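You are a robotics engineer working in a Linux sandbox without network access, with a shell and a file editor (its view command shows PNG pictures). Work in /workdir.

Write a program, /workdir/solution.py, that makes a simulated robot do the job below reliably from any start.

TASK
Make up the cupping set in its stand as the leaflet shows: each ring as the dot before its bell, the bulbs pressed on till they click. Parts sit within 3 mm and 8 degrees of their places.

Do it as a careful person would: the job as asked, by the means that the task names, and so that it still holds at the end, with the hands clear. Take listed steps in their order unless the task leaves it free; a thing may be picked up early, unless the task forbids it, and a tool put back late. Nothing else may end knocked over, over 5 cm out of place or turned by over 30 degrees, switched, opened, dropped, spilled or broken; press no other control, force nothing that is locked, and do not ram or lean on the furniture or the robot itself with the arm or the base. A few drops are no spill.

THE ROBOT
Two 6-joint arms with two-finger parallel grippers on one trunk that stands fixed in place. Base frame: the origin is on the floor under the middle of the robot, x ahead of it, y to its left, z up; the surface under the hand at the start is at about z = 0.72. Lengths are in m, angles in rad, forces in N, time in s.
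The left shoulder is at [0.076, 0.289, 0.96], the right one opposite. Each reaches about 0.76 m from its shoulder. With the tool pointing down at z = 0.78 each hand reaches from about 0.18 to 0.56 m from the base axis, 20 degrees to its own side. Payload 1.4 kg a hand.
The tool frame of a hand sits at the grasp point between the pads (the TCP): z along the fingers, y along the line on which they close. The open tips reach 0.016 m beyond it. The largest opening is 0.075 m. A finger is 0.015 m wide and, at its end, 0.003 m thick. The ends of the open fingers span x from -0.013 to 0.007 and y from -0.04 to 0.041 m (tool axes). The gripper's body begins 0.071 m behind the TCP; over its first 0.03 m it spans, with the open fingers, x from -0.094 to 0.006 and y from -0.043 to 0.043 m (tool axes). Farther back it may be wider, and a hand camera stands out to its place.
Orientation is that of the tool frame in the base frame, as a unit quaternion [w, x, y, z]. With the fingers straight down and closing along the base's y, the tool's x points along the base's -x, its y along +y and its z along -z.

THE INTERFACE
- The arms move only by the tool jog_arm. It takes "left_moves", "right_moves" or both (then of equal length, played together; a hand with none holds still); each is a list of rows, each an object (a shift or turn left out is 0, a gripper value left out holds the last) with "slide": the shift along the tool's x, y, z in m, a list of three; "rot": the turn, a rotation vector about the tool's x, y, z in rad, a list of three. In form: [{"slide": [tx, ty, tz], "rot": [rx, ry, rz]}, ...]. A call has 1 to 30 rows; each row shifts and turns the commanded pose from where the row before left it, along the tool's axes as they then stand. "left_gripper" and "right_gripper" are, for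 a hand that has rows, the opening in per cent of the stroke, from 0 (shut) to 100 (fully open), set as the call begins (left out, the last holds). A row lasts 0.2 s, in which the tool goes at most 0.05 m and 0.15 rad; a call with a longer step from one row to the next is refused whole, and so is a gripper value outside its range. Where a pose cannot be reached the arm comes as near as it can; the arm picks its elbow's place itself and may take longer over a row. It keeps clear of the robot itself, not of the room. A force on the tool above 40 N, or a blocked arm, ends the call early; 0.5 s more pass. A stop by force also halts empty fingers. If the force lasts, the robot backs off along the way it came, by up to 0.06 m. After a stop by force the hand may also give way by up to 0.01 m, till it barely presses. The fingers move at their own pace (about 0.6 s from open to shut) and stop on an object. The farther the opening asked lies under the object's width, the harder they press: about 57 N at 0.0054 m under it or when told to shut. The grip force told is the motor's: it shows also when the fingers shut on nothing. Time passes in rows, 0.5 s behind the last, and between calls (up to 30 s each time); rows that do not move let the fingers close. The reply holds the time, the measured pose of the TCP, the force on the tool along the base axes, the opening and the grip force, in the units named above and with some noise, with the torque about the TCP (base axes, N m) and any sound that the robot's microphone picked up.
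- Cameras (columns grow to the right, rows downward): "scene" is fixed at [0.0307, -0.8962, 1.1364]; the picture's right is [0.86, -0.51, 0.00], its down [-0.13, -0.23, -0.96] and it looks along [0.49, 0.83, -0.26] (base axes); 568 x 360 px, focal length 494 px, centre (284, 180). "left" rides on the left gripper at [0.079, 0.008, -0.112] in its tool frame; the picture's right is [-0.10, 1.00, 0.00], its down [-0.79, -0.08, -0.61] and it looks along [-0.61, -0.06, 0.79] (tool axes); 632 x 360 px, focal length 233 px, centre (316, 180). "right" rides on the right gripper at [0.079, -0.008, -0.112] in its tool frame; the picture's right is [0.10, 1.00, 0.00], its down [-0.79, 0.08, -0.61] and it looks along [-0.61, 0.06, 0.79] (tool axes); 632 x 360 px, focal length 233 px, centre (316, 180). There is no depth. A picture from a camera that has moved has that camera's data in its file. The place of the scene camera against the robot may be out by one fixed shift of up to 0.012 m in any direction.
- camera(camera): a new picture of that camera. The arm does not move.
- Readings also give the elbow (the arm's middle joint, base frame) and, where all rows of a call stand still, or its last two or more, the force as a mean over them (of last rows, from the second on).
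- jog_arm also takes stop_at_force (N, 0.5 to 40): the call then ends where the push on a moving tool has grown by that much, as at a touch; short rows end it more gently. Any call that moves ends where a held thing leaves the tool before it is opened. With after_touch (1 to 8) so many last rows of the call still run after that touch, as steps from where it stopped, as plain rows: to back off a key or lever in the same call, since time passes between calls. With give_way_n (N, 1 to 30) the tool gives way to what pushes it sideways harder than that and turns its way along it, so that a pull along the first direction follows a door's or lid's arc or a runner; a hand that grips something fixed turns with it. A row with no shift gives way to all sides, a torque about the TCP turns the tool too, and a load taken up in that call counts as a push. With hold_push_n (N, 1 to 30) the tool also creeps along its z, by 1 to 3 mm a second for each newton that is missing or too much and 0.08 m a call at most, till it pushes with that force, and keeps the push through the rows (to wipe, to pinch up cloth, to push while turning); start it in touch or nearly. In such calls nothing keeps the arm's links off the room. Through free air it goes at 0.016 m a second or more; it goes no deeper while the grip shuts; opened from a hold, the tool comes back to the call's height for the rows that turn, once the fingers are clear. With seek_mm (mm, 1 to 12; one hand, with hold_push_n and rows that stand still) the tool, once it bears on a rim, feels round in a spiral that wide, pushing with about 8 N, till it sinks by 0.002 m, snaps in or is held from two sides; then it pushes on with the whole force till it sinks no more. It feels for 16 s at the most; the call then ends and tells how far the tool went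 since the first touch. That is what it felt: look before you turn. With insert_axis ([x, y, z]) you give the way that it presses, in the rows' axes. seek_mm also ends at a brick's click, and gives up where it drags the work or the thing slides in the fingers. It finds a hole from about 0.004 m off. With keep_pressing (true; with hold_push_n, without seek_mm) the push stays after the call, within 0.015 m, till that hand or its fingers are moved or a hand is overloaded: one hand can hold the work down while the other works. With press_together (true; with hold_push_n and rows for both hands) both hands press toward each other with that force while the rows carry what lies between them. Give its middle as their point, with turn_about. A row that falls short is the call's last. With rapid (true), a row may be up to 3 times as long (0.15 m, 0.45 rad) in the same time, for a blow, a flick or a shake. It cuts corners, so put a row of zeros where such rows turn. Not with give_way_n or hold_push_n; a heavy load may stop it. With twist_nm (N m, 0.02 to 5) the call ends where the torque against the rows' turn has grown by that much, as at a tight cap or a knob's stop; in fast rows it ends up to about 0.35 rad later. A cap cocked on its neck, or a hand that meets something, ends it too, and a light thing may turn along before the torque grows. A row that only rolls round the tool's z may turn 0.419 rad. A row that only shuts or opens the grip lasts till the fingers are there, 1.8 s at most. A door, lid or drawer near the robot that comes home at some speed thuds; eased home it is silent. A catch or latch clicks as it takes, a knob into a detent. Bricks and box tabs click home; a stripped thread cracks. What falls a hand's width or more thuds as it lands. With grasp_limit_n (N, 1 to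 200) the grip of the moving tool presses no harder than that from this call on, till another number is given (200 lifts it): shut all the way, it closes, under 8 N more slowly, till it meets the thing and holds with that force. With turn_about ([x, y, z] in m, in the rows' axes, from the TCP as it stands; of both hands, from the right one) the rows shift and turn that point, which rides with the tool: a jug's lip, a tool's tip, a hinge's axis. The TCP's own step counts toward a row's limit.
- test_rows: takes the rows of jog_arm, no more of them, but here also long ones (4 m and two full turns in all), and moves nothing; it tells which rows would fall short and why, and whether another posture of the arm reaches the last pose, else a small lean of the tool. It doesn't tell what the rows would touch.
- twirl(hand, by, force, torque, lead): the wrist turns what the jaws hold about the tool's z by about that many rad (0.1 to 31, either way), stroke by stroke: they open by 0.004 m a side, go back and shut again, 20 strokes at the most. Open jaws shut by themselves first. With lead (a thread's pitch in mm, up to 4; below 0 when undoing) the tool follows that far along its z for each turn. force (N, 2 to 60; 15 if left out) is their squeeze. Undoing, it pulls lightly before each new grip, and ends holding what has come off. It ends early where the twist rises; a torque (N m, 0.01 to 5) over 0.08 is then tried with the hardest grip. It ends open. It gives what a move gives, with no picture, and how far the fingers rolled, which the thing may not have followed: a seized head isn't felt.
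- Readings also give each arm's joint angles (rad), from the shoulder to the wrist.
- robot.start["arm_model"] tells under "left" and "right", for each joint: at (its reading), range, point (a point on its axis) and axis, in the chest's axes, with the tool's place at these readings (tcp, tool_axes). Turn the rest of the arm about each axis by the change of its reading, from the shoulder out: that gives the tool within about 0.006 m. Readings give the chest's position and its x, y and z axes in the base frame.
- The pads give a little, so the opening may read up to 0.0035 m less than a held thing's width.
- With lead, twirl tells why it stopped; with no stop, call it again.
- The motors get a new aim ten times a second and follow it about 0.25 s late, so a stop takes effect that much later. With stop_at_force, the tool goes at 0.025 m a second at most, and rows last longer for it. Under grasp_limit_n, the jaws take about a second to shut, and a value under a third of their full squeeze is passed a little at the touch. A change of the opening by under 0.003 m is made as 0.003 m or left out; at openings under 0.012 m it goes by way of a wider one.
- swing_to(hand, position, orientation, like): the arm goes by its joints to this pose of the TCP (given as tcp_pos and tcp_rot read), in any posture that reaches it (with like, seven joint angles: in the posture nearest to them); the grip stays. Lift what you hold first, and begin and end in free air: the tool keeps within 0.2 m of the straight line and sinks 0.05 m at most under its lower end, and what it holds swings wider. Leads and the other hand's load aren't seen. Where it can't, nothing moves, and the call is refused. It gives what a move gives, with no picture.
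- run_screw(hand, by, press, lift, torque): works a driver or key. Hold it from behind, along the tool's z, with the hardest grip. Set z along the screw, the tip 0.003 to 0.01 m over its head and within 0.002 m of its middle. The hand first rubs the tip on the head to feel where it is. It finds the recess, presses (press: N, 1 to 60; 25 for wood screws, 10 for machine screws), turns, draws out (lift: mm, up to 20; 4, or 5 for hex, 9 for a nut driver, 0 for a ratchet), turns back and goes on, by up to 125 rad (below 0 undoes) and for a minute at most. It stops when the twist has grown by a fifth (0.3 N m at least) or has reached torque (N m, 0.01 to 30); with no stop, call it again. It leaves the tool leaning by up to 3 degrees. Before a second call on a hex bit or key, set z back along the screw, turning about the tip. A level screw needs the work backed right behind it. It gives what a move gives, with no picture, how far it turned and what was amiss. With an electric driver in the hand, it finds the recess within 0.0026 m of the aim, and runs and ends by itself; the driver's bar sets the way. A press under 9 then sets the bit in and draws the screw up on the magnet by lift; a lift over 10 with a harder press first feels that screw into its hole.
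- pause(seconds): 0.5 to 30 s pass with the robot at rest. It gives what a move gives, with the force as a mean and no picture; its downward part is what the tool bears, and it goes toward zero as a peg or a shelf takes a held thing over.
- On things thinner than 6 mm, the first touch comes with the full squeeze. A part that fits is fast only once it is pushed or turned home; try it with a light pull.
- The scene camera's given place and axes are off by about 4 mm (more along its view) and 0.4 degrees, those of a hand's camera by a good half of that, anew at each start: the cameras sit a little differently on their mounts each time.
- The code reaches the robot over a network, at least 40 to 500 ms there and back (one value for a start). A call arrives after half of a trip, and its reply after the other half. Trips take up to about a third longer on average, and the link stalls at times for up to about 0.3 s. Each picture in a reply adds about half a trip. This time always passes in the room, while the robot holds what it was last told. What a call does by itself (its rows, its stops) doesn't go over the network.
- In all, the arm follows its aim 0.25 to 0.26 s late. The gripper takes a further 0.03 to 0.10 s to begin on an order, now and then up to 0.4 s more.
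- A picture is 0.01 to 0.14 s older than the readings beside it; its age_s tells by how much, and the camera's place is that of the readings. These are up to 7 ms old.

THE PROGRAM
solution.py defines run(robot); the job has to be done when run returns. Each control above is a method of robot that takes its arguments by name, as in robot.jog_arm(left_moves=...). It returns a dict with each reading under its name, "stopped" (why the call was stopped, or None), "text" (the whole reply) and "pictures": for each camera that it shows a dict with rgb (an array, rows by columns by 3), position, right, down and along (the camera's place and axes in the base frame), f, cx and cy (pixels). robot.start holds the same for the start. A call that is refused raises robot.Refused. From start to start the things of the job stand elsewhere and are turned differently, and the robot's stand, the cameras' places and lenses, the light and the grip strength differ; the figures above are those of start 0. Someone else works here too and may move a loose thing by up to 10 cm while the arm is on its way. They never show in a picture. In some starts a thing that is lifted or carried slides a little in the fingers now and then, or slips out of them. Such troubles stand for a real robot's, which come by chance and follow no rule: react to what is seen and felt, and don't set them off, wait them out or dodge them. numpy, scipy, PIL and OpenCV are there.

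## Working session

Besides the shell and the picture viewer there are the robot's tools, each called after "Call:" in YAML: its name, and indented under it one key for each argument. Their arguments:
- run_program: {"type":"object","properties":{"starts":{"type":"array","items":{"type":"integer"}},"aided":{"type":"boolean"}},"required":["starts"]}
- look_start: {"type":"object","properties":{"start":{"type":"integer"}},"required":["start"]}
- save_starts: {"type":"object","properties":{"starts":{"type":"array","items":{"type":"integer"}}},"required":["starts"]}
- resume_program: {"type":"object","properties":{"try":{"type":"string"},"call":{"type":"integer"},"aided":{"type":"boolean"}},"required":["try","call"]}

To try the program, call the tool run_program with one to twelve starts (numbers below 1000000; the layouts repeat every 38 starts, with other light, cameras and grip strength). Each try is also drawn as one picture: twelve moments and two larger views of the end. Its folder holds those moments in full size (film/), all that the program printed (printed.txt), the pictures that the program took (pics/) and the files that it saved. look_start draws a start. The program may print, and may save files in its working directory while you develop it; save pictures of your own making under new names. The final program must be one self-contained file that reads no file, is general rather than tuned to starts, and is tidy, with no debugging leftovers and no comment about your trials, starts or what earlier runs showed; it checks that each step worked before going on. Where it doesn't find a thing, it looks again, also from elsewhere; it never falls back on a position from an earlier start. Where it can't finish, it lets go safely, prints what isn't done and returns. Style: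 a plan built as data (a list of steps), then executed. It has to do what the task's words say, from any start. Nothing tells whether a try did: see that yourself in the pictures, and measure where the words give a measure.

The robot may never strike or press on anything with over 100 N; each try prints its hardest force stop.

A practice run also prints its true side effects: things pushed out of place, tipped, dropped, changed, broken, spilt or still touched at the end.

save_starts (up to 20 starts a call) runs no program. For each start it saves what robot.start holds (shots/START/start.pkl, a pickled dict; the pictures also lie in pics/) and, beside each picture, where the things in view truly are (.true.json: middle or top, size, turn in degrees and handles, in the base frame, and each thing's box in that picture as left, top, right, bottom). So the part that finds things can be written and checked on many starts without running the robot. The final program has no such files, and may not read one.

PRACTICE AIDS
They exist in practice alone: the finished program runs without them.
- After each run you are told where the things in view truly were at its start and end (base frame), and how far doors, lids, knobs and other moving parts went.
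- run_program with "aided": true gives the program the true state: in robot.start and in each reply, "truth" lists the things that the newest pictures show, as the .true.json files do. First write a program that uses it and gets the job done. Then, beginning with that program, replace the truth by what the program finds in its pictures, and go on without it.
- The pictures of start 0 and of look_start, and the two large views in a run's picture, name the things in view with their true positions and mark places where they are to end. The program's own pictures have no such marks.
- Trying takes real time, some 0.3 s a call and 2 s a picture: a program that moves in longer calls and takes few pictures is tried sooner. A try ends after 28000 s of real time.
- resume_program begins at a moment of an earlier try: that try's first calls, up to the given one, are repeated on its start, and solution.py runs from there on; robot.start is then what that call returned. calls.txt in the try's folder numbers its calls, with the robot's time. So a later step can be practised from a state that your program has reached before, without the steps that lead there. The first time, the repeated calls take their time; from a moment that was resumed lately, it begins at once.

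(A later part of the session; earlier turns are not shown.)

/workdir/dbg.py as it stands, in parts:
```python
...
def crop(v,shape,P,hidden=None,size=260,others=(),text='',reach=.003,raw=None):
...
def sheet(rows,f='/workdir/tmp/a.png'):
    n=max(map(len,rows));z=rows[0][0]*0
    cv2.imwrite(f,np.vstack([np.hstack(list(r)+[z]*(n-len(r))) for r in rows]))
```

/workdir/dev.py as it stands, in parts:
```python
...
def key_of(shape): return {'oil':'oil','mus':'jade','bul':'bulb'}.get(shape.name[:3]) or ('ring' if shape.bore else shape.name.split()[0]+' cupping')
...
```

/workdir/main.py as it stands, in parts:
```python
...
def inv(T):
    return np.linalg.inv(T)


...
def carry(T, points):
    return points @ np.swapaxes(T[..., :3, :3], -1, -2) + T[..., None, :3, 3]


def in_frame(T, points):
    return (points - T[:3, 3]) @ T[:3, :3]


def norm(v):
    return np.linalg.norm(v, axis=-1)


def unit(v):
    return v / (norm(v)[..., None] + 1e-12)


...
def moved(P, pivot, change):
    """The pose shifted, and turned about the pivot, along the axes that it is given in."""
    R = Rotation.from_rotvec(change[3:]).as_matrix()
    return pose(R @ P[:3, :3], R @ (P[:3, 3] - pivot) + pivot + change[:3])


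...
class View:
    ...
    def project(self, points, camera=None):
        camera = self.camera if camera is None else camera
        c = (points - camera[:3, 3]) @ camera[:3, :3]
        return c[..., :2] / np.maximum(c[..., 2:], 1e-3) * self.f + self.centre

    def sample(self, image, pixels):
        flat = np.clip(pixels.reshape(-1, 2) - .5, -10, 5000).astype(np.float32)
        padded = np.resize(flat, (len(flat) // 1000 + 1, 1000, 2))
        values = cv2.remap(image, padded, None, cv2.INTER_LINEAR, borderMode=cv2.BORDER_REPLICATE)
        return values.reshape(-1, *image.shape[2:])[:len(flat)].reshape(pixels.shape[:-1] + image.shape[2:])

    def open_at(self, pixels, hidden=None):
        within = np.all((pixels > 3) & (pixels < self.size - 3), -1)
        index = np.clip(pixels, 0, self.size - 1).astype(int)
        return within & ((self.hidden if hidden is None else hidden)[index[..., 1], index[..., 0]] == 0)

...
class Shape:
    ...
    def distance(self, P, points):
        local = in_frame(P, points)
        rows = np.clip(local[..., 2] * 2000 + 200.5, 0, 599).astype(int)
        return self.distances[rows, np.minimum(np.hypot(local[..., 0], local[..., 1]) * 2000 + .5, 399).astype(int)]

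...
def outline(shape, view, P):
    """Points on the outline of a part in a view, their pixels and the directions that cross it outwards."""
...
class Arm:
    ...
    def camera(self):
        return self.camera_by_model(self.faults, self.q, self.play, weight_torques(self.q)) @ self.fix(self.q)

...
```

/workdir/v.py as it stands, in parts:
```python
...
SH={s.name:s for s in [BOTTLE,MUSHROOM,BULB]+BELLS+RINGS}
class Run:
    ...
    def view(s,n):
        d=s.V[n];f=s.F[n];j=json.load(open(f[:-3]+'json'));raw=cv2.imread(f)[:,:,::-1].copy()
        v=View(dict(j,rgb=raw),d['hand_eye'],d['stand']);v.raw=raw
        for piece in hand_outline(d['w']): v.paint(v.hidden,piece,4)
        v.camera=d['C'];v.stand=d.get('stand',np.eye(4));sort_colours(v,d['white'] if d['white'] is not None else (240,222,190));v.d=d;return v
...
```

```bash
cd /workdir && sed -n '/^339 /,$p' runs/021_start22/out.txt | cut -c1-160 | head -24; sed -n '/^251 /,/^339 /p' runs/021_start22/out.txt | grep -E "held|bears|shut" | cut -c1-160
```

```text
339 479s ===== green ring left grip 5 0/10 0/-34 to [-22.  47.] cost 2.0 cpu 47
341 485s   stand now [-1.7  0.6] 0.6
341 485s refit green ring at [-223.4  -56.6    5. ] t0 err [0.6 0.4 0. ] true t0 78/100 0.77 1.0 
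344 488s refit green ring at [-223.3  -57.4    5. ] t0 err [ 0.7 -0.4  0. ] true t0 80/100 0.77 1.0 
347 490s refit green ring at [-223.5  -57.     5. ] t0 err [0.5 0.  0. ] true t0 80/100 0.67 1.0 
350 494s shut 0.0245 0.0246 6.5 [ 0.5 -0.8 16.9] [  0.   -0.  -57.3]
351 494s held green ring at [-222.7  -56.4    5.3] t0 err [0.3 0.6 0.3] true t0 64/64 0.56 0.6 hand [ 0.6 -0.  11.9] [  0.    0.  -57.3]
353 496s held green ring at [-223.9  -55.1   35.5] t1 err [ 0.1  0.9 -0.5] true t0 71/71 0.67 0.6 hand [ 0.6 -0.  12.8] [  1.6   0.  -57.3]
355 501s held green ring at [-23.7  46.6 123.5] t22 err [ 0.3 -0.4  0.5] true t0 42/40 0.61 0.7 hand [ 0.7 -0.  13.1] [ 21.7   0.  -53. ]
355 501s SETBACK a pose is out of reach
357 503s held green ring at [-20.9  46.5 165.5] t31 err [0.1 0.5 0.5] true t0 53/52 0.63 0.6 hand [ 0.6 -0.1 13.3] [ 29.6  -0.1 -49.1]
359 507s   stand now [-1.7  2.1] 0.4
359 507s held green ring at [-178.6   41.5   37.1] t0 err [-0.6  1.5  1.1] true t31 66/66 0.66 0.6 hand [ 1.1 -0.  12.6] [ 29.7  -0.1 -49. ]
362 509s held green ring at [-178.3   42.    15.7] t21 err [-0.3  1.   0.7] true t31 55/44 0.63 0.7 hand [ 0.9 -0.  12.5] [ 45.3  -0.1 -35.1]
362 509s SETBACK a pose is out of reach
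364 511s held green ring at [-179.6   42.9   52.7] t22 err [-0.6  0.9 -0.3] true t31 69/69 0.69 0.7 hand [ 0.5 -0.1 13.3] [ 46.   -0.1 -34.2]
364 511s Traceback (most recent call last):
  File "/workdir/dev.py", line 61, in run_logged
    try: (run or M.run)(R)
         ~~~~~~~~~~~~~~^^^
  File "/workdir/main.py", line 1808, in run
    execute(worker, plan)
    ~~~~~~~^^^^^^^^^^^^^^
  File "/workdir/main.py", line 1787, in execute
261 406s shut 0.023 0.0246 5.8 [-0.7 -0.2 17.8] [ -0.    0.1 -57.3]
262 406s held yellow ring at [-76.6 178.7  12.9] t0 err [ 0.4  0.7 -0.1] true t0 67/67 0.66 0.6 hand [-0.6 -0.  12.8] [  0.2   0.1 -57.3]
264 408s held yellow ring at [-77.9 178.6  43.2] t1 err [ 1.1  0.6 -0.8] true t0 63/63 0.67 0.6 hand [-0.6 -0.  13.3] [  1.6   0.1 -57.3]
266 412s held yellow ring at [-19.3 110.2 123.2] t3 err [ 0.7  0.2 -0.8] true t0 66/66 0.66 0.6 hand [-0.6 -0.  13.3] [  2.9   0.1 -57.2]
269 414s held yellow ring at [-23.9 108.3 102. ] t0 err [ 0.1  0.3 -0. ] true t3 67/67 0.66 0.6 hand [-0.6 -0.  13.3] [  3.2   0.1 -57.2]
274 421s   bears [-0.4  1.  -9.1]
278 424s held yellow ring at [-25.7 107.   85.2] t1 err [ 0.3 -0.   0.2] true t3 70/70 0.67 0.6 hand [-0.6 -0.  13.3] [  4.3   0.1 -57.1]
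283 429s   bears [-0.1  0.5 -9.6]
287 432s held yellow ring at [-24.  107.2  87.8] t1 err [-0.   0.2 -0.2] true t4 74/74 0.66 0.6 hand [-0.6 -0.  13.4] [  5.2   0.1 -57.1]
294 439s   bears [-1.3 -0.3 -9.8]
298 442s held yellow ring at [-25.4 105.7  89.3] t1 err [ 0.6 -0.3 -0.7] true t5 73/73 0.67 0.6 hand [-0.6 -0.1 13.4] [  5.9   0.2 -57. ]
304 447s   bears [ -0.    0.8 -10. ]
308 450s held yellow ring at [-23.2 108.3  90.9] t0 err [-0.2 -0.7 -0.1] true t6 74/74 0.67 0.6 hand [-0.7 -0.1 13.5] [  6.2   0.2 -57. ]
314 456s   bears [ 1.3 -0.8 -9.9]
318 458s held yellow ring at [-28.7 108.   83.9] t1 err [ 0.3  0.  -0.1] true t5 59/59 0.62 0.6 hand [-0.7 -0.1 13.5] [  5.7   0.2 -57. ]
322 463s   bears [-1.   0.  -9.9]
326 466s held yellow ring at [-25.2 107.   92.5] t2 err [ 0.8  0.  -0.5] true t3 69/69 0.67 0.6 hand [-0.7 -0.1 13.4] [  6.5   0.2 -56.9]
334 474s   bears [-1.  -0.4  1.6]
```

```bash
cd /workdir && cat > h2.py <<'E'
from v import *
import dev
for d in sys.argv[2:]:
    R=Run(d);last=None;out=[]
    for n,w in R.V.items():
        if w['held'] and w['held'].split()[-1] in sys.argv[1] and not w['touching']:
            sh=SH[w['held']];T=w['C']@inv(w['hand_eye']);P=T@w['in_hand'];mid=P[:3,3]+P[:3,2]*sh.height/2
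            ts=[t for t in w['truth'] if dev.key_of(sh) in t['name'] and 'centre' in t]
            if not ts: continue
            t=min(ts,key=lambda t:norm(t['centre']-R.S-mid));c=in_frame(T,np.array(t['centre'])-R.S)*1000
            if last!=w['held'] or n-ln>30: out.append('\n%s %s %d:'%(d[4:],w['held'],n));k=0
            k+=1
            if k<9: out.append('(%.0f,%.0f t%d l%.0f)'%(c[0],c[2],t['tilt'],np.arccos(-T[2,2])/DEG))
            last=w['held'];ln=n
    print(' '.join(out),end='')
E
python h2.py ring,bulb,bell,mushroom 021_start0 021_start1 021_start18 021_start22 021_start9 | cut -c1-190
```

```text
start0 mushroom 296: (16,5 t73 l35) (17,5 t74 l34) (17,6 t73 l29) (16,6 t74 l28) (10,13 t73 l25) (10,14 t73 l25) (11,14 t1 l50) (12,13 t8 l57) 
start0 large bell 367: (-1,-5 t0 l0) (-0,-5 t0 l1) (-0,-5 t1 l0) (-0,-5 t1 l2) 
start0 medium bell 400: (0,-6 t0 l5) (0,-5 t0 l4) (-2,-5 t0 l4) (-1,-5 t5 l10) 
start0 tiny bell 435: (-4,-5 t0 l10) (-4,-5 t1 l9) (-3,-4 t1 l10) (-3,-4 t5 l15) 
start0 small bell 471: (-7,-4 t0 l20) (-7,-4 t1 l19) (-7,-4 t0 l20) (-7,-4 t5 l26) 
start0 yellow ring 508: (0,14 t34 l18) (0,14 t34 l17) (0,14 t1 l20) (0,14 t16 l4) (0,13 t4 l24) 
start0 green ring 551: (-1,12 t0 l0) (-1,13 t0 l1) (0,14 t0 l0) (-0,13 t3 l3) (-1,13 t22 l23) (-1,13 t31 l32) (-0,13 t3 l11) (-1,13 t2 l10) 
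start0 blue ring 623: (0,12 t0 l0) (-1,12 t0 l1) (-1,13 t1 l0) (10,15 t8 l8) (-0,13 t1 l7)
start1 mushroom 204: (6,14 t1 l35) (7,13 t2 l34) (7,13 t1 l35) (7,13 t5 l40) 
start1 tiny bell 239: (-1,-7 t0 l0) (-1,-7 t0 l0) (-2,-6 t1 l1) (-2,-7 t5 l5) 
start1 large bell 275: (-6,-5 t0 l15) (-6,-4 t1 l14) (-6,-4 t0 l15) (-6,-5 t6 l21) 
start1 medium bell 312: (-11,-5 t0 l30) (-11,-5 t1 l29) (-12,-5 t0 l30) (-13,-5 t6 l35) (-14,-4 t7 l27) 
start1 small bell 367: (-5,-1 t0 l30) (-4,-1 t0 l30) (-3,1 t2 l30) (-3,-0 t5 l27) 
start1 yellow ring 434: (1,12 t0 l0) (1,12 t0 l0) (1,13 t0 l1) (0,14 t2 l2) 
start1 green ring 463: (0,12 t0 l0) (-0,13 t0 l0) (2,13 t0 l0) (2,13 t3 l3) 
start1 blue ring 492: (1,13 t0 l0) (1,13 t1 l0) (2,14 t1 l0) (2,13 t7 l7) 
start1 purple ring 524: (1,12 t8 l3) (0,12 t8 l3) (1,11 t1 l10) (1,11 t3 l13) (1,11 t2 l13) 
start1 bulb 564: (0,10 t0 l15) (0,9 t0 l14) (1,9 t1 l15) (-1,9 t2 l12) (7,8 t75 l25) (7,8 t76 l26) (6,8 t1 l50) (6,8 t10 l40) 
start1 bulb 653: (4,8 t75 l14) (5,8 t76 l14) (4,6 t7 l60) (4,8 t33 l30) (5,8 t31 l32) (4,7 t29 l33) (5,7 t29 l34) (5,7 t29 l34) 
start1 bulb 814: (4,6 t74 l23) (4,7 t75 l24) (5,7 t2 l49) (5,5 t23 l29) (5,6 t1 l51) (5,6 t7 l59) (5,5 t3 l56) (4,5 t1 l52) 
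start1 bulb 914: (-1,11 t7 l30) (-3,10 t10 l26) (-3,10 t10 l27) (-3,10 t10 l29) (-2,10 t11 l29) (-3,11 t10 l30) (-2,10 t10 l30) (-2,10 t10 l31) 
start1 bulb 1077: (-5,11 t4 l29) (-5,11 t5 l26) (-5,12 t3 l27) (-4,12 t9 l21) (-4,12 t8 l22) (-5,12 t8 l22) (-4,11 t7 l23) (-5,11 t7 l23)
start18 mushroom 257: (12,11 t0 l45) (12,11 t1 l44) (12,11 t1 l45) (13,11 t8 l53) (12,11 t15 l55) 
start18 large bell 312: (-5,-9 t0 l10) (-5,-9 t1 l9) (-6,-9 t0 l10) (-6,-8 t7 l17) 
start18 tiny bell 347: (-11,-4 t8 l20) (-11,-4 t9 l20) (-11,-4 t8 l20) (-11,-5 t2 l26) 
start18 medium bell 383: (-7,-3 t0 l20) (-7,-3 t1 l19) (-6,-4 t1 l20) (-6,-4 t16 l36) (-6,-5 t23 l43) (-6,-4 t23 l43) (-6,-5 t23 l43) (-6,-5 t22 l43) 
start18 small bell 501: (-13,-3 t0 l45) (-13,-3 t0 l45) (-13,-3 t1 l45) (-13,-3 t7 l51) 
start18 yellow ring 535: (0,14 t1 l10) (1,14 t1 l10) (1,14 t1 l10) (1,14 t2 l12) (2,13 t3 l13) (2,13 t1 l14) (1,13 t1 l15) 
start18 purple ring 600: (0,12 t0 l0) (-0,13 t0 l0) (0,13 t0 l0) (-0,12 t2 l2) 
start18 blue ring 634: (1,13 t0 l5) (0,13 t0 l5) (-0,14 t0 l5) (-1,13 t3 l8) (-1,13 t24 l29) (-1,13 t12 l18) (-1,13 t33 l39) (-0,13 t52 l57)
start22 mushroom 79: (11,14 t1 l35) (11,14 t1 l34) (10,14 t1 l35) (10,14 t7 l42) 
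start22 tiny bell 115: (-2,-7 t0 l0) (-2,-6 t0 l1) (-2,-6 t1 l1) (-2,-7 t6 l6) 
start22 large bell 153: (-6,-3 t0 l15) (-5,-3 t1 l14) (-5,-4 t0 l15) (-4,-3 t7 l22) 
start22 small bell 193: (1,-3 t0 l0) (1,-3 t0 l0) (0,-3 t0 l0) (-1,-3 t6 l6) 
start22 medium bell 229: (-5,-3 t0 l30) (-5,-3 t1 l29) (-6,-3 t0 l30) (-6,-3 t2 l28) 
start22 yellow ring 262: (-0,13 t0 l0) (0,13 t0 l0) (0,13 t0 l0) (-1,13 t3 l3) (-0,14 t3 l3) (-1,13 t4 l4) (0,13 t5 l5) (-1,13 t6 l6) 
start22 green ring 351: (0,12 t0 l0) (-0,12 t0 l0) (1,14 t0 l0) (0,14 t0 l0) (-1,13 t31 l31) (-0,13 t31 l31) (-0,12 t31 l32)
start9 medium bell 47: (-11,-8 t0 l40) (-11,-7 t1 l39) (-10,-9 t0 l40) (-10,-9 t10 l31)
```

```bash
cd /workdir && cat > h3.py <<'E'
from v import *
# crops of the held part with the pose it had BEFORE this look's fit (red); args RUN n.. RUN n..
ims=[]
for x in sys.argv[1:]:
    if '_' in x: R=Run(x);continue
    n=max(k for k in R.V if k<=int(x));v=R.view(n);w=v.d;sh=SH[w['held']];P=w['C']@inv(w['hand_eye'])@w['in_hand']
    ims.append(crop(v,sh,P,size=400,text=f'{R.d[-7:]} {n}',raw=v.raw))
sheet([ims[i:i+4] for i in range(0,len(ims),4)])
E
rm -f tmp/a.png; python h3.py 021_start22 351 353 355 021_start18 642 383 385 390 021_start1 334 653 655 814 816; cat dbg.py
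```

```text
from main import *
def crop(v,shape,P,hidden=None,size=260,others=(),text='',reach=.003,raw=None):
    mid=P[:3,3]+P[:3,2]*shape.height/2;sc=scale_at(v,mid)
    if not sc: return np.zeros((size,size,3),np.uint8)
    c=v.project(mid);r=sc*max(shape.height*.75,shape.radius*1.9);k=size/2/r
    M=np.array([[k,0,size/2-k*(c[0]-.5)-.5],[0,k,size/2-k*(c[1]-.5)-.5]])
    im=cv2.warpAffine(np.clip(v.rgb if raw is None else raw,0,255).astype(np.uint8)[:,:,::-1].copy(),M,(size,size),flags=cv2.INTER_CUBIC)
    to=lambda p:tuple((((p-c)*k+size/2-.5)*4).astype(int).tolist())
    for Q in others:
        for p in outline(shape,v,Q)[1]: cv2.circle(im,to(p),3,(255,255,0),-1,cv2.LINE_AA,2)
    pts,px,n=outline(shape,v,P);ok=v.open_at(px,hidden)
    if ok.any():
        off,f=edge_offsets(shape,v,px[ok],n[ok],max(2,round(reach*sc)),sc)
        for p,nn,o,ff in zip(px[ok],n[ok],off,f):
            cv2.circle(im,to(p),3,(0,0,255),-1,cv2.LINE_AA,2)
            if ff: cv2.line(im,to(p),to(p+nn*o),(0,255,0),1,cv2.LINE_AA,2)
    cv2.putText(im,text,(2,12),0,.42,(0,0,0),2);cv2.putText(im,text,(2,12),0,.42,(255,255,255),1)
    return im
def sheet(rows,f='/workdir/tmp/a.png'):
    n=max(map(len,rows));z=rows[0][0]*0
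    cv2.imwrite(f,np.vstack([np.hstack(list(r)+[z]*(n-len(r))) for r in rows]))
```

View /workdir/tmp/a.png

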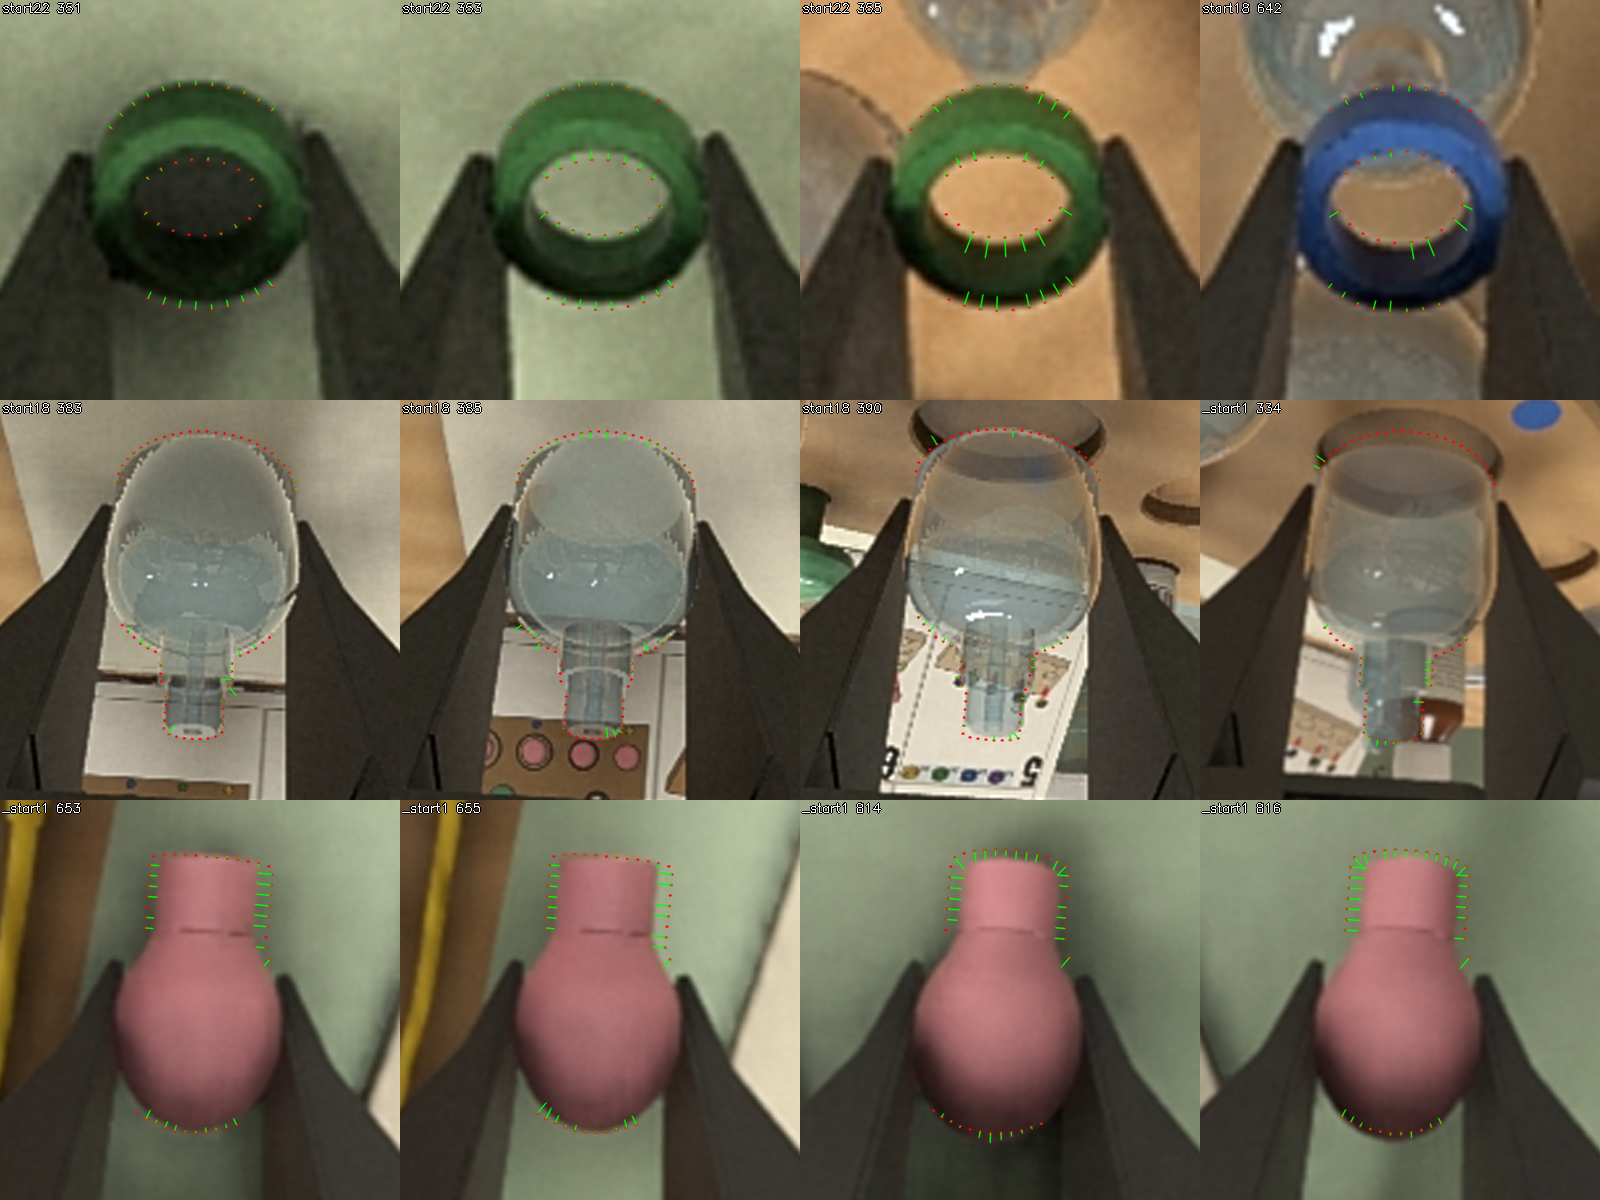

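```bash
cd /workdir && cat > h4.py <<'E'
from v import *
import dev,dataclasses,collections
def slopes(view):
    logs=np.log(view.rgb+15)
    return np.stack([cv2.Sobel(logs,cv2.CV_32F,*d,ksize=3)/8 for d in((1,0),(0,1))],-1).reshape(*logs.shape[:2],6)
def sharp(shape,view,G,P,shifts,hidden,g0):
    b=shape.blank;shape.blank=();points,_,normals=outline(shape,view,P);shape.blank=b
    pixels=view.project(points+shifts[:,None]);seen=view.open_at(pixels,hidden)
    g=np.stack([view.sample(G[...,k::2].copy() if 0 else GG[k],pixels) for k in(0,1)],-1)
    dn=norm(np.sum(g*normals[:,None],-1));dt=norm(np.sum(g*(normals[:,::-1]*(1,-1))[:,None],-1))
    e=np.maximum(dn-dt,0);return (e/(e+g0)*seen).sum(1)/(seen.sum(1)+3)
def carries(runs):
    for d in runs:
        R=Run(d);last=None;k=0
        for n,w in R.V.items():
            if not w['held']: last=None;continue
            if last!=w['held']: k=0
            last=w['held'];k+=1
            if k==1: first=n;ref=None
            elif ref is None: ref=w['in_hand'];yield R,first,ref,0
            if k>1 and not w['touching'] and k<14: yield R,n,ref,k
if __name__=='__main__':
    out=collections.defaultdict(list);g0=float(sys.argv[1])
    slides=np.arange(-10,10.1,.5)/1000;turns=np.arange(-20,21,2)
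    for R,n,ref,k in carries(sys.argv[2:]):
        v=R.view(n);w=v.d;sh=SH[w['held']];T=w['C']@inv(w['hand_eye']);P=T@ref
        logs=np.log(v.rgb+15);GG=[cv2.Sobel(logs,cv2.CV_32F,*d,ksize=3)/8 for d in((1,0),(0,1))]
        axis=T[:3,1];down=axis*axis[2]-UP;pivot=carry(P,w['grip'][None])[0]
        sq=min(1,(w['w']+.002)/.036) if sh is BULB else 1
        A=T@np.diag([1,sq,1,1])@inv(T)
        M=np.array([sharp(sh,v,None,A@moved(P,pivot,np.r_[0,0,0,axis*a*DEG]),slides[:,None]*down,v.hidden,g0) for a in turns])
        i,j=np.unravel_index(np.argmax(M),M.shape);near=(abs(turns)<=4)[:,None]&(abs(slides)<=.0016)
        out[sh.name.split()[-1]].append((R.d[-2:],n,k,slides[j]*1000,turns[i],M[near].max(),M[~near].max(),M[10,20]))
    for name,L in out.items():
        a=np.array([x[3:] for x in L]);p=lambda c:np.percentile(c,[0,10,50,90,100]).round(2)
        np.set_printoptions(precision=2);print(name,len(L),'slide',p(a[:,0]),'turn',p(a[:,1]),'near',p(a[:,2]),'near-far',p(a[:,2]-a[:,3]))
        print('   ',' '.join('%s:%d/%d(%.1f,%d,%.2f)'%(x[:5]+(x[6]-x[5],)) for x in L if x[6]-x[5]>.01)[:700])
E
python h4.py .04 021_start0 021_start1 021_start18 021_start22 021_start9 021_start15
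```

```text
bottle 96 slide [-3.  -1.   0.   1.5  2. ] turn [-8. -2.  0.  2. 10.] near [0.52 0.71 0.78 0.82 0.85] near-far [-0.26 -0.01  0.05  0.1   0.15]
    t0:46/0(-0.5,-8,0.03) t0:226/0(2.0,10,0.16) t0:228/2(2.0,10,0.26) t0:231/3(2.0,8,0.17) t0:234/4(1.5,10,0.19) t1:48/0(-3.0,6,0.03) t1:50/2(-2.5,2,0.03) t9:88/4(0.0,10,0.03) t9:356/5(-2.0,2,0.02)
mushroom 21 slide [-6.5 -0.5  0.   1.   3.5] turn [-14.  -4.   2.   6.   8.] near [0.16 0.43 0.8  0.86 0.87] near-far [-0.03 -0.01  0.01  0.08  0.08]
    t0:328/0(3.0,-8,0.02) 22:79/0(-6.5,-14,0.03)
bell 70 slide [-9.   -2.05 -0.5   1.    6.  ] turn [-20.   -6.   -2.    2.2  10. ] near [0.36 0.43 0.58 0.68 0.75] near-far [-0.27 -0.09  0.01  0.06  0.11]
    t0:367/0(-9.0,-14,0.05) t0:369/2(0.5,-12,0.11) t0:371/3(0.5,-12,0.08) t0:478/4(6.0,4,0.09) t1:243/3(-2.0,-4,0.02) t1:246/4(-2.0,-4,0.01) t1:312/0(-2.0,4,0.05) t1:314/2(-1.0,10,0.04) t1:316/3(-0.5,10,0.04) t1:319/4(-2.5,0,0.03) t1:334/9(-3.5,2,0.18) t1:369/2(1.0,-6,0.02) t1:371/3(3.5,-8,0.19) t1:374/4(3.5,0,0.14) 18:347/0(-3.5,0,0.05) 18:349/2(-3.5,-6,0.13) 18:351/3(-3.5,-6,0.15) 18:354/4(-3.0,-4,0.27) 18:407/9(-1.0,-6,0.02) 22:195/2(-1.0,-20,0.05) 22:229/0(1.0,10,0.04)
ring 69 slide [-1.5 -0.1  0.5  1.5  5. ] turn [-18. -10.  -6.  -2.   8.] near [0.66 0.72 0.79 0.84 0.85] near-far [-0.15 -0.03 -0.    0.01  0.03]
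    t0:513/3(1.5,8,0.04) t0:516/4(0.5,8,0.02) t0:526/6(1.0,8,0.03) t0:591/10(0.5,-18,0.12) t0:599/12(-0.5,-12,0.15) t0:641/6(-0.5,-12,0.11) t1:467/3(0.5,-10,0.05) 18:556/6(1.0,-8,0.01) 18:567/8(-0.5,-12,0.04) 18:576/10(-1.5,-12,0.05)
bulb 42 slide [-4.   -1.45 -0.5   0.5   0.5 ] turn [-20.  -19.4  -4.    4.   18. ] near [0.41 0.44 0.6  0.79 0.82] near-far [-0.12 -0.03  0.    0.04  0.07]
    t1:608/4(0.0,-6,0.02) t1:658/3(-1.0,-20,0.03) t1:671/6(-1.0,-20,0.03) t1:681/8(-0.5,8,0.02) t1:689/10(-0.5,8,0.01) t1:700/12(-1.0,-20,0.03) t1:814/0(-4.0,-14,0.12) t1:816/2(-3.0,-10,0.03) t1:914/0(0.0,-20,0.06) t1:921/4(-1.0,-20,0.02) t1:1077/0(0.0,18,0.04) t1:1079/2(0.5,-8,0.02) t1:1081/3(0.5,-8,0.01)
```

```bash
cd /workdir && cat > h5.py <<'E'
from h4 import *
def grain(view,g0):
    logs=np.log(view.rgb+15);gx,gy=(cv2.Sobel(logs,cv2.CV_32F,*d,ksize=3)/8 for d in((1,0),(0,1)))
    return np.stack([(gx*gx-gy*gy).sum(2),2*(gx*gy).sum(2)],-1)/((gx*gx+gy*gy).sum(2)+g0**2)[...,None]
def marks(sh,v,P,G,count=400):
    rows,cols=np.nonzero((v.hidden==0)&(norm(G)>.3));px=np.c_[cols,rows]+.5
    box=v.project(carry(P,sh.skin));k=np.all((px>box.min(0)-2)&(px<box.max(0)+2),1);px,d=px[k],G[rows[k],cols[k]]
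    rays=unit(np.c_[(px-v.centre)/v.f,np.ones(len(px))])@v.camera[:3,:3].T;eye=v.camera[:3,3];mid=P[:3,3]+P[:3,2]*sh.height/2
    pts=eye+rays[:,None]*(norm(mid-eye)+np.arange(-.05,.05,.001))[:,None];gap=np.maximum(sh.distance(P,pts),0)
    i=np.argmin(gap,1);on=gap.min(1)<.0012;pts=pts[np.arange(len(i)),i][on];d=d[on]
    s=max(1,len(d)//count);return in_frame(P,pts)[::s],d[::s]
if __name__=='__main__':
    out=collections.defaultdict(list);g0=float(sys.argv[1])
    slides=np.arange(-10,10.1,.5)/1000;turns=np.arange(-20,21,2)
    for R,n,ref,k in carries(sys.argv[2:]):
        v=R.view(n);w=v.d;sh=SH[w['held']];T=w['C']@inv(w['hand_eye']);P=T@ref;G=grain(v,g0)
        if k==0: pts,d=marks(sh,v,P,G);continue
        axis=T[:3,1];down=axis*axis[2]-UP;pivot=carry(P,w.get('grip',UP*sh.grips[-1][0]/1000)[None])[0]
        M=[]
        for a in turns:
            px=v.project(carry(moved(P,pivot,np.r_[0,0,0,axis*a*DEG]),pts)+slides[:,None,None]*down)
            M.append(np.sum(v.sample(G,px)*d,(1,2))/np.sum(d*d))
        M=np.array(M);i,j=np.unravel_index(np.argmax(M),M.shape);near=(abs(turns)<=4)[:,None]&(abs(slides)<=.0016)
        out[sh.name.split()[-1]].append((R.d[-2:],n,k,slides[j]*1000,turns[i],M[near].max(),M[~near].max(),M[10,20],len(d)))
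    for name,L in out.items():
        a=np.array([x[3:] for x in L]);p=lambda c:np.percentile(c,[0,10,50,90,100]).round(2)
        np.set_printoptions(precision=2);print(name,len(L),'slide',p(a[:,0]),'turn',p(a[:,1]),'near',p(a[:,2]),'near-far',p(a[:,2]-a[:,3]),'n',p(a[:,5]))
        print('   ',' '.join('%s:%d/%d(%.1f,%d,%.2f/%.2f)'%(x[:5]+(x[6],x[5])) for x in L if x[6]-x[5]>.0)[:700])
E
python h5.py .04 021_start0 021_start1 021_start18 021_start22 021_start9 021_start15; python h5.py .04 020_start1 020_start0
```

```text
bottle 78 slide [0. 0. 0. 0. 0.] turn [0. 0. 0. 0. 0.] near [0.54 0.6  0.73 0.8  0.89] near-far [0.1  0.14 0.2  0.29 0.35] n [400. 404. 413. 432. 435.]
    
mushroom 16 slide [-4.5  -0.25  0.    2.75 10.  ] turn [-8. -4.  0. 16. 20.] near [-0.02 -0.    0.46  0.68  0.75] near-far [-0.08 -0.05  0.03  0.09  0.13] n [420. 420. 427. 452. 452.]
    t1:206/2(3.0,14,0.21/0.18) 18:284/11(0.0,-6,0.49/0.49) 22:81/2(-4.5,20,0.05/-0.02) 22:83/3(2.5,-8,0.05/0.01) 22:86/4(10.0,18,0.06/-0.02)
bell 53 slide [-1.5  0.   0.   0.5  2.5] turn [-20.   0.   0.   0.  12.] near [0.19 0.25 0.36 0.6  0.73] near-far [-0.04  0.01  0.06  0.12  0.17] n [402.  407.  429.  473.4 479. ]
    t1:334/9(1.0,12,0.33/0.30) t1:371/3(2.5,2,0.27/0.24) t1:374/4(2.5,-6,0.21/0.21) 22:236/4(-0.5,-20,0.23/0.22) t9:52/3(1.5,6,0.28/0.27)
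ring 57 slide [-4.  -0.2  0.   0.   6.5] turn [-20.   -4.8   0.    0.   20. ] near [0.39 0.53 0.67 0.78 0.85] near-far [-0.04 -0.01  0.02  0.06  0.08] n [467. 467. 516. 553. 562.]
    t0:513/3(6.5,20,0.57/0.55) t0:591/10(-2.0,-12,0.66/0.62) t0:599/12(-2.0,-12,0.63/0.60) t0:641/6(-1.5,-12,0.69/0.68) t1:541/6(4.5,-20,0.46/0.45) 18:567/8(-2.5,-6,0.61/0.60) 18:576/10(-4.0,-8,0.66/0.64)
bulb 36 slide [-1.5 -1.  -0.5  0.   0. ] turn [-20.  -5.   0.  18.  20.] near [0.19 0.24 0.34 0.76 0.84] near-far [-0.13 -0.09  0.    0.03  0.07] n [431. 431. 449. 497. 497.]
    t1:608/4(0.0,8,0.21/0.19) t1:616/6(0.0,8,0.22/0.21) t1:658/3(-1.5,-20,0.46/0.39) t1:818/3(-0.5,-10,0.50/0.49) t1:840/8(-0.5,-6,0.33/0.33) t1:859/11(-0.5,-10,0.30/0.29) t1:918/3(0.0,12,0.52/0.50) t1:921/4(-0.5,16,0.39/0.35) t1:932/6(-1.0,12,0.35/0.34) t1:942/8(-1.0,10,0.32/0.31) t1:953/10(-1.0,12,0.34/0.32) t1:964/12(-0.5,14,0.34/0.30) t1:1095/6(-1.0,20,0.35/0.25) t1:1105/8(-0.5,20,0.37/0.26) t1:1116/10(-1.0,20,0.34/0.22) t1:1126/12(-0.5,20,0.36/0.23)
mushroom 8 slide [0.   0.   0.   3.05 9.  ] turn [-16.   -9.    0.    0.6   2. ] near [0.25 0.27 0.37 0.57 0.6 ] near-far [-0.03 -0.02  0.03  0.13  0.14] n [415.  415.  455.5 496.  496. ]
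    t1:64/9(0.5,-6,0.45/0.43) t0:45/2(9.0,-16,0.28/0.25)
bell 16 slide [-1.   0.   0.   0.   0.5] turn [-2.  0.  0.  0.  0.] near [0.28 0.31 0.44 0.55 0.65] near-far [0.01 0.02 0.06 0.11 0.16] n [402. 402. 409. 417. 417.]
    
```

```bash
cd /workdir && rm -f tmp/a.png; python h3.py 021_start22 79 81 83 86 021_start1 204 206 208 211 367 369 371 374; grep -E "^(7[5-9]|8[0-9]|9[0-9]|10[0-3]) " runs/021_start22/out.txt | cut -c1-150
```

```text
76 163s refit mushroom at [132.8  47.7  33. ] t0 err [ 1.8 -0.3 -0. ] true t0 55/100 0.30 0.1 
78 166s shut 0.036 0.0376 53.1 [23.7 -0.1 35.5] [-33.    0.3 -46.8]
79 166s held mushroom at [132.6  47.4  33.2] t0 err [ 1.6 -0.6  0.2] true t1 0/0 0.00 0.0 hand [ 9.3 -0.1 15. ] [-33.    0.3 -46.8]
81 168s held mushroom at [123.8  50.2  57.3] t21 err [-3.2  1.2 -0.7] true t1 38/21 0.37 0.2 hand [13.9 -0.1 13.1] [-47.2   0.4 -32.4]
83 171s held mushroom at [ 42. -55.  85.] t1 err [ 1. -0. -1.] true t1 45/41 0.48 0.7 hand [10.  -0.1 15.6] [-33.8   0.2 -46.2]
86 174s held mushroom at [ 42.6 -58.   60.2] t6 err [ 1.6  0.  -0.8] true t7 46/46 0.38 0.7 hand [ 9.8 -0.1 15.5] [-34.1   0.2 -46.1]
93 180s   landed [-2.7  1.7  1.1]
95 183s   drawn [-1.5  1.7  4.4]
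97 186s   STAND truly [-2.  1.] -89.0
99 188s   pushed [-0.5  0.9 -1.2]
99 188s   bears [-0.5  0.9 -1.2]
103 193s   stand now [-0.8  0.3] 0.3
103 193s placed mushroom at [ 44.6 -60.1  39.6] t3 err [ 1.6 -1.1 -1.4] true t0 56/56 0.59 0.7 
```

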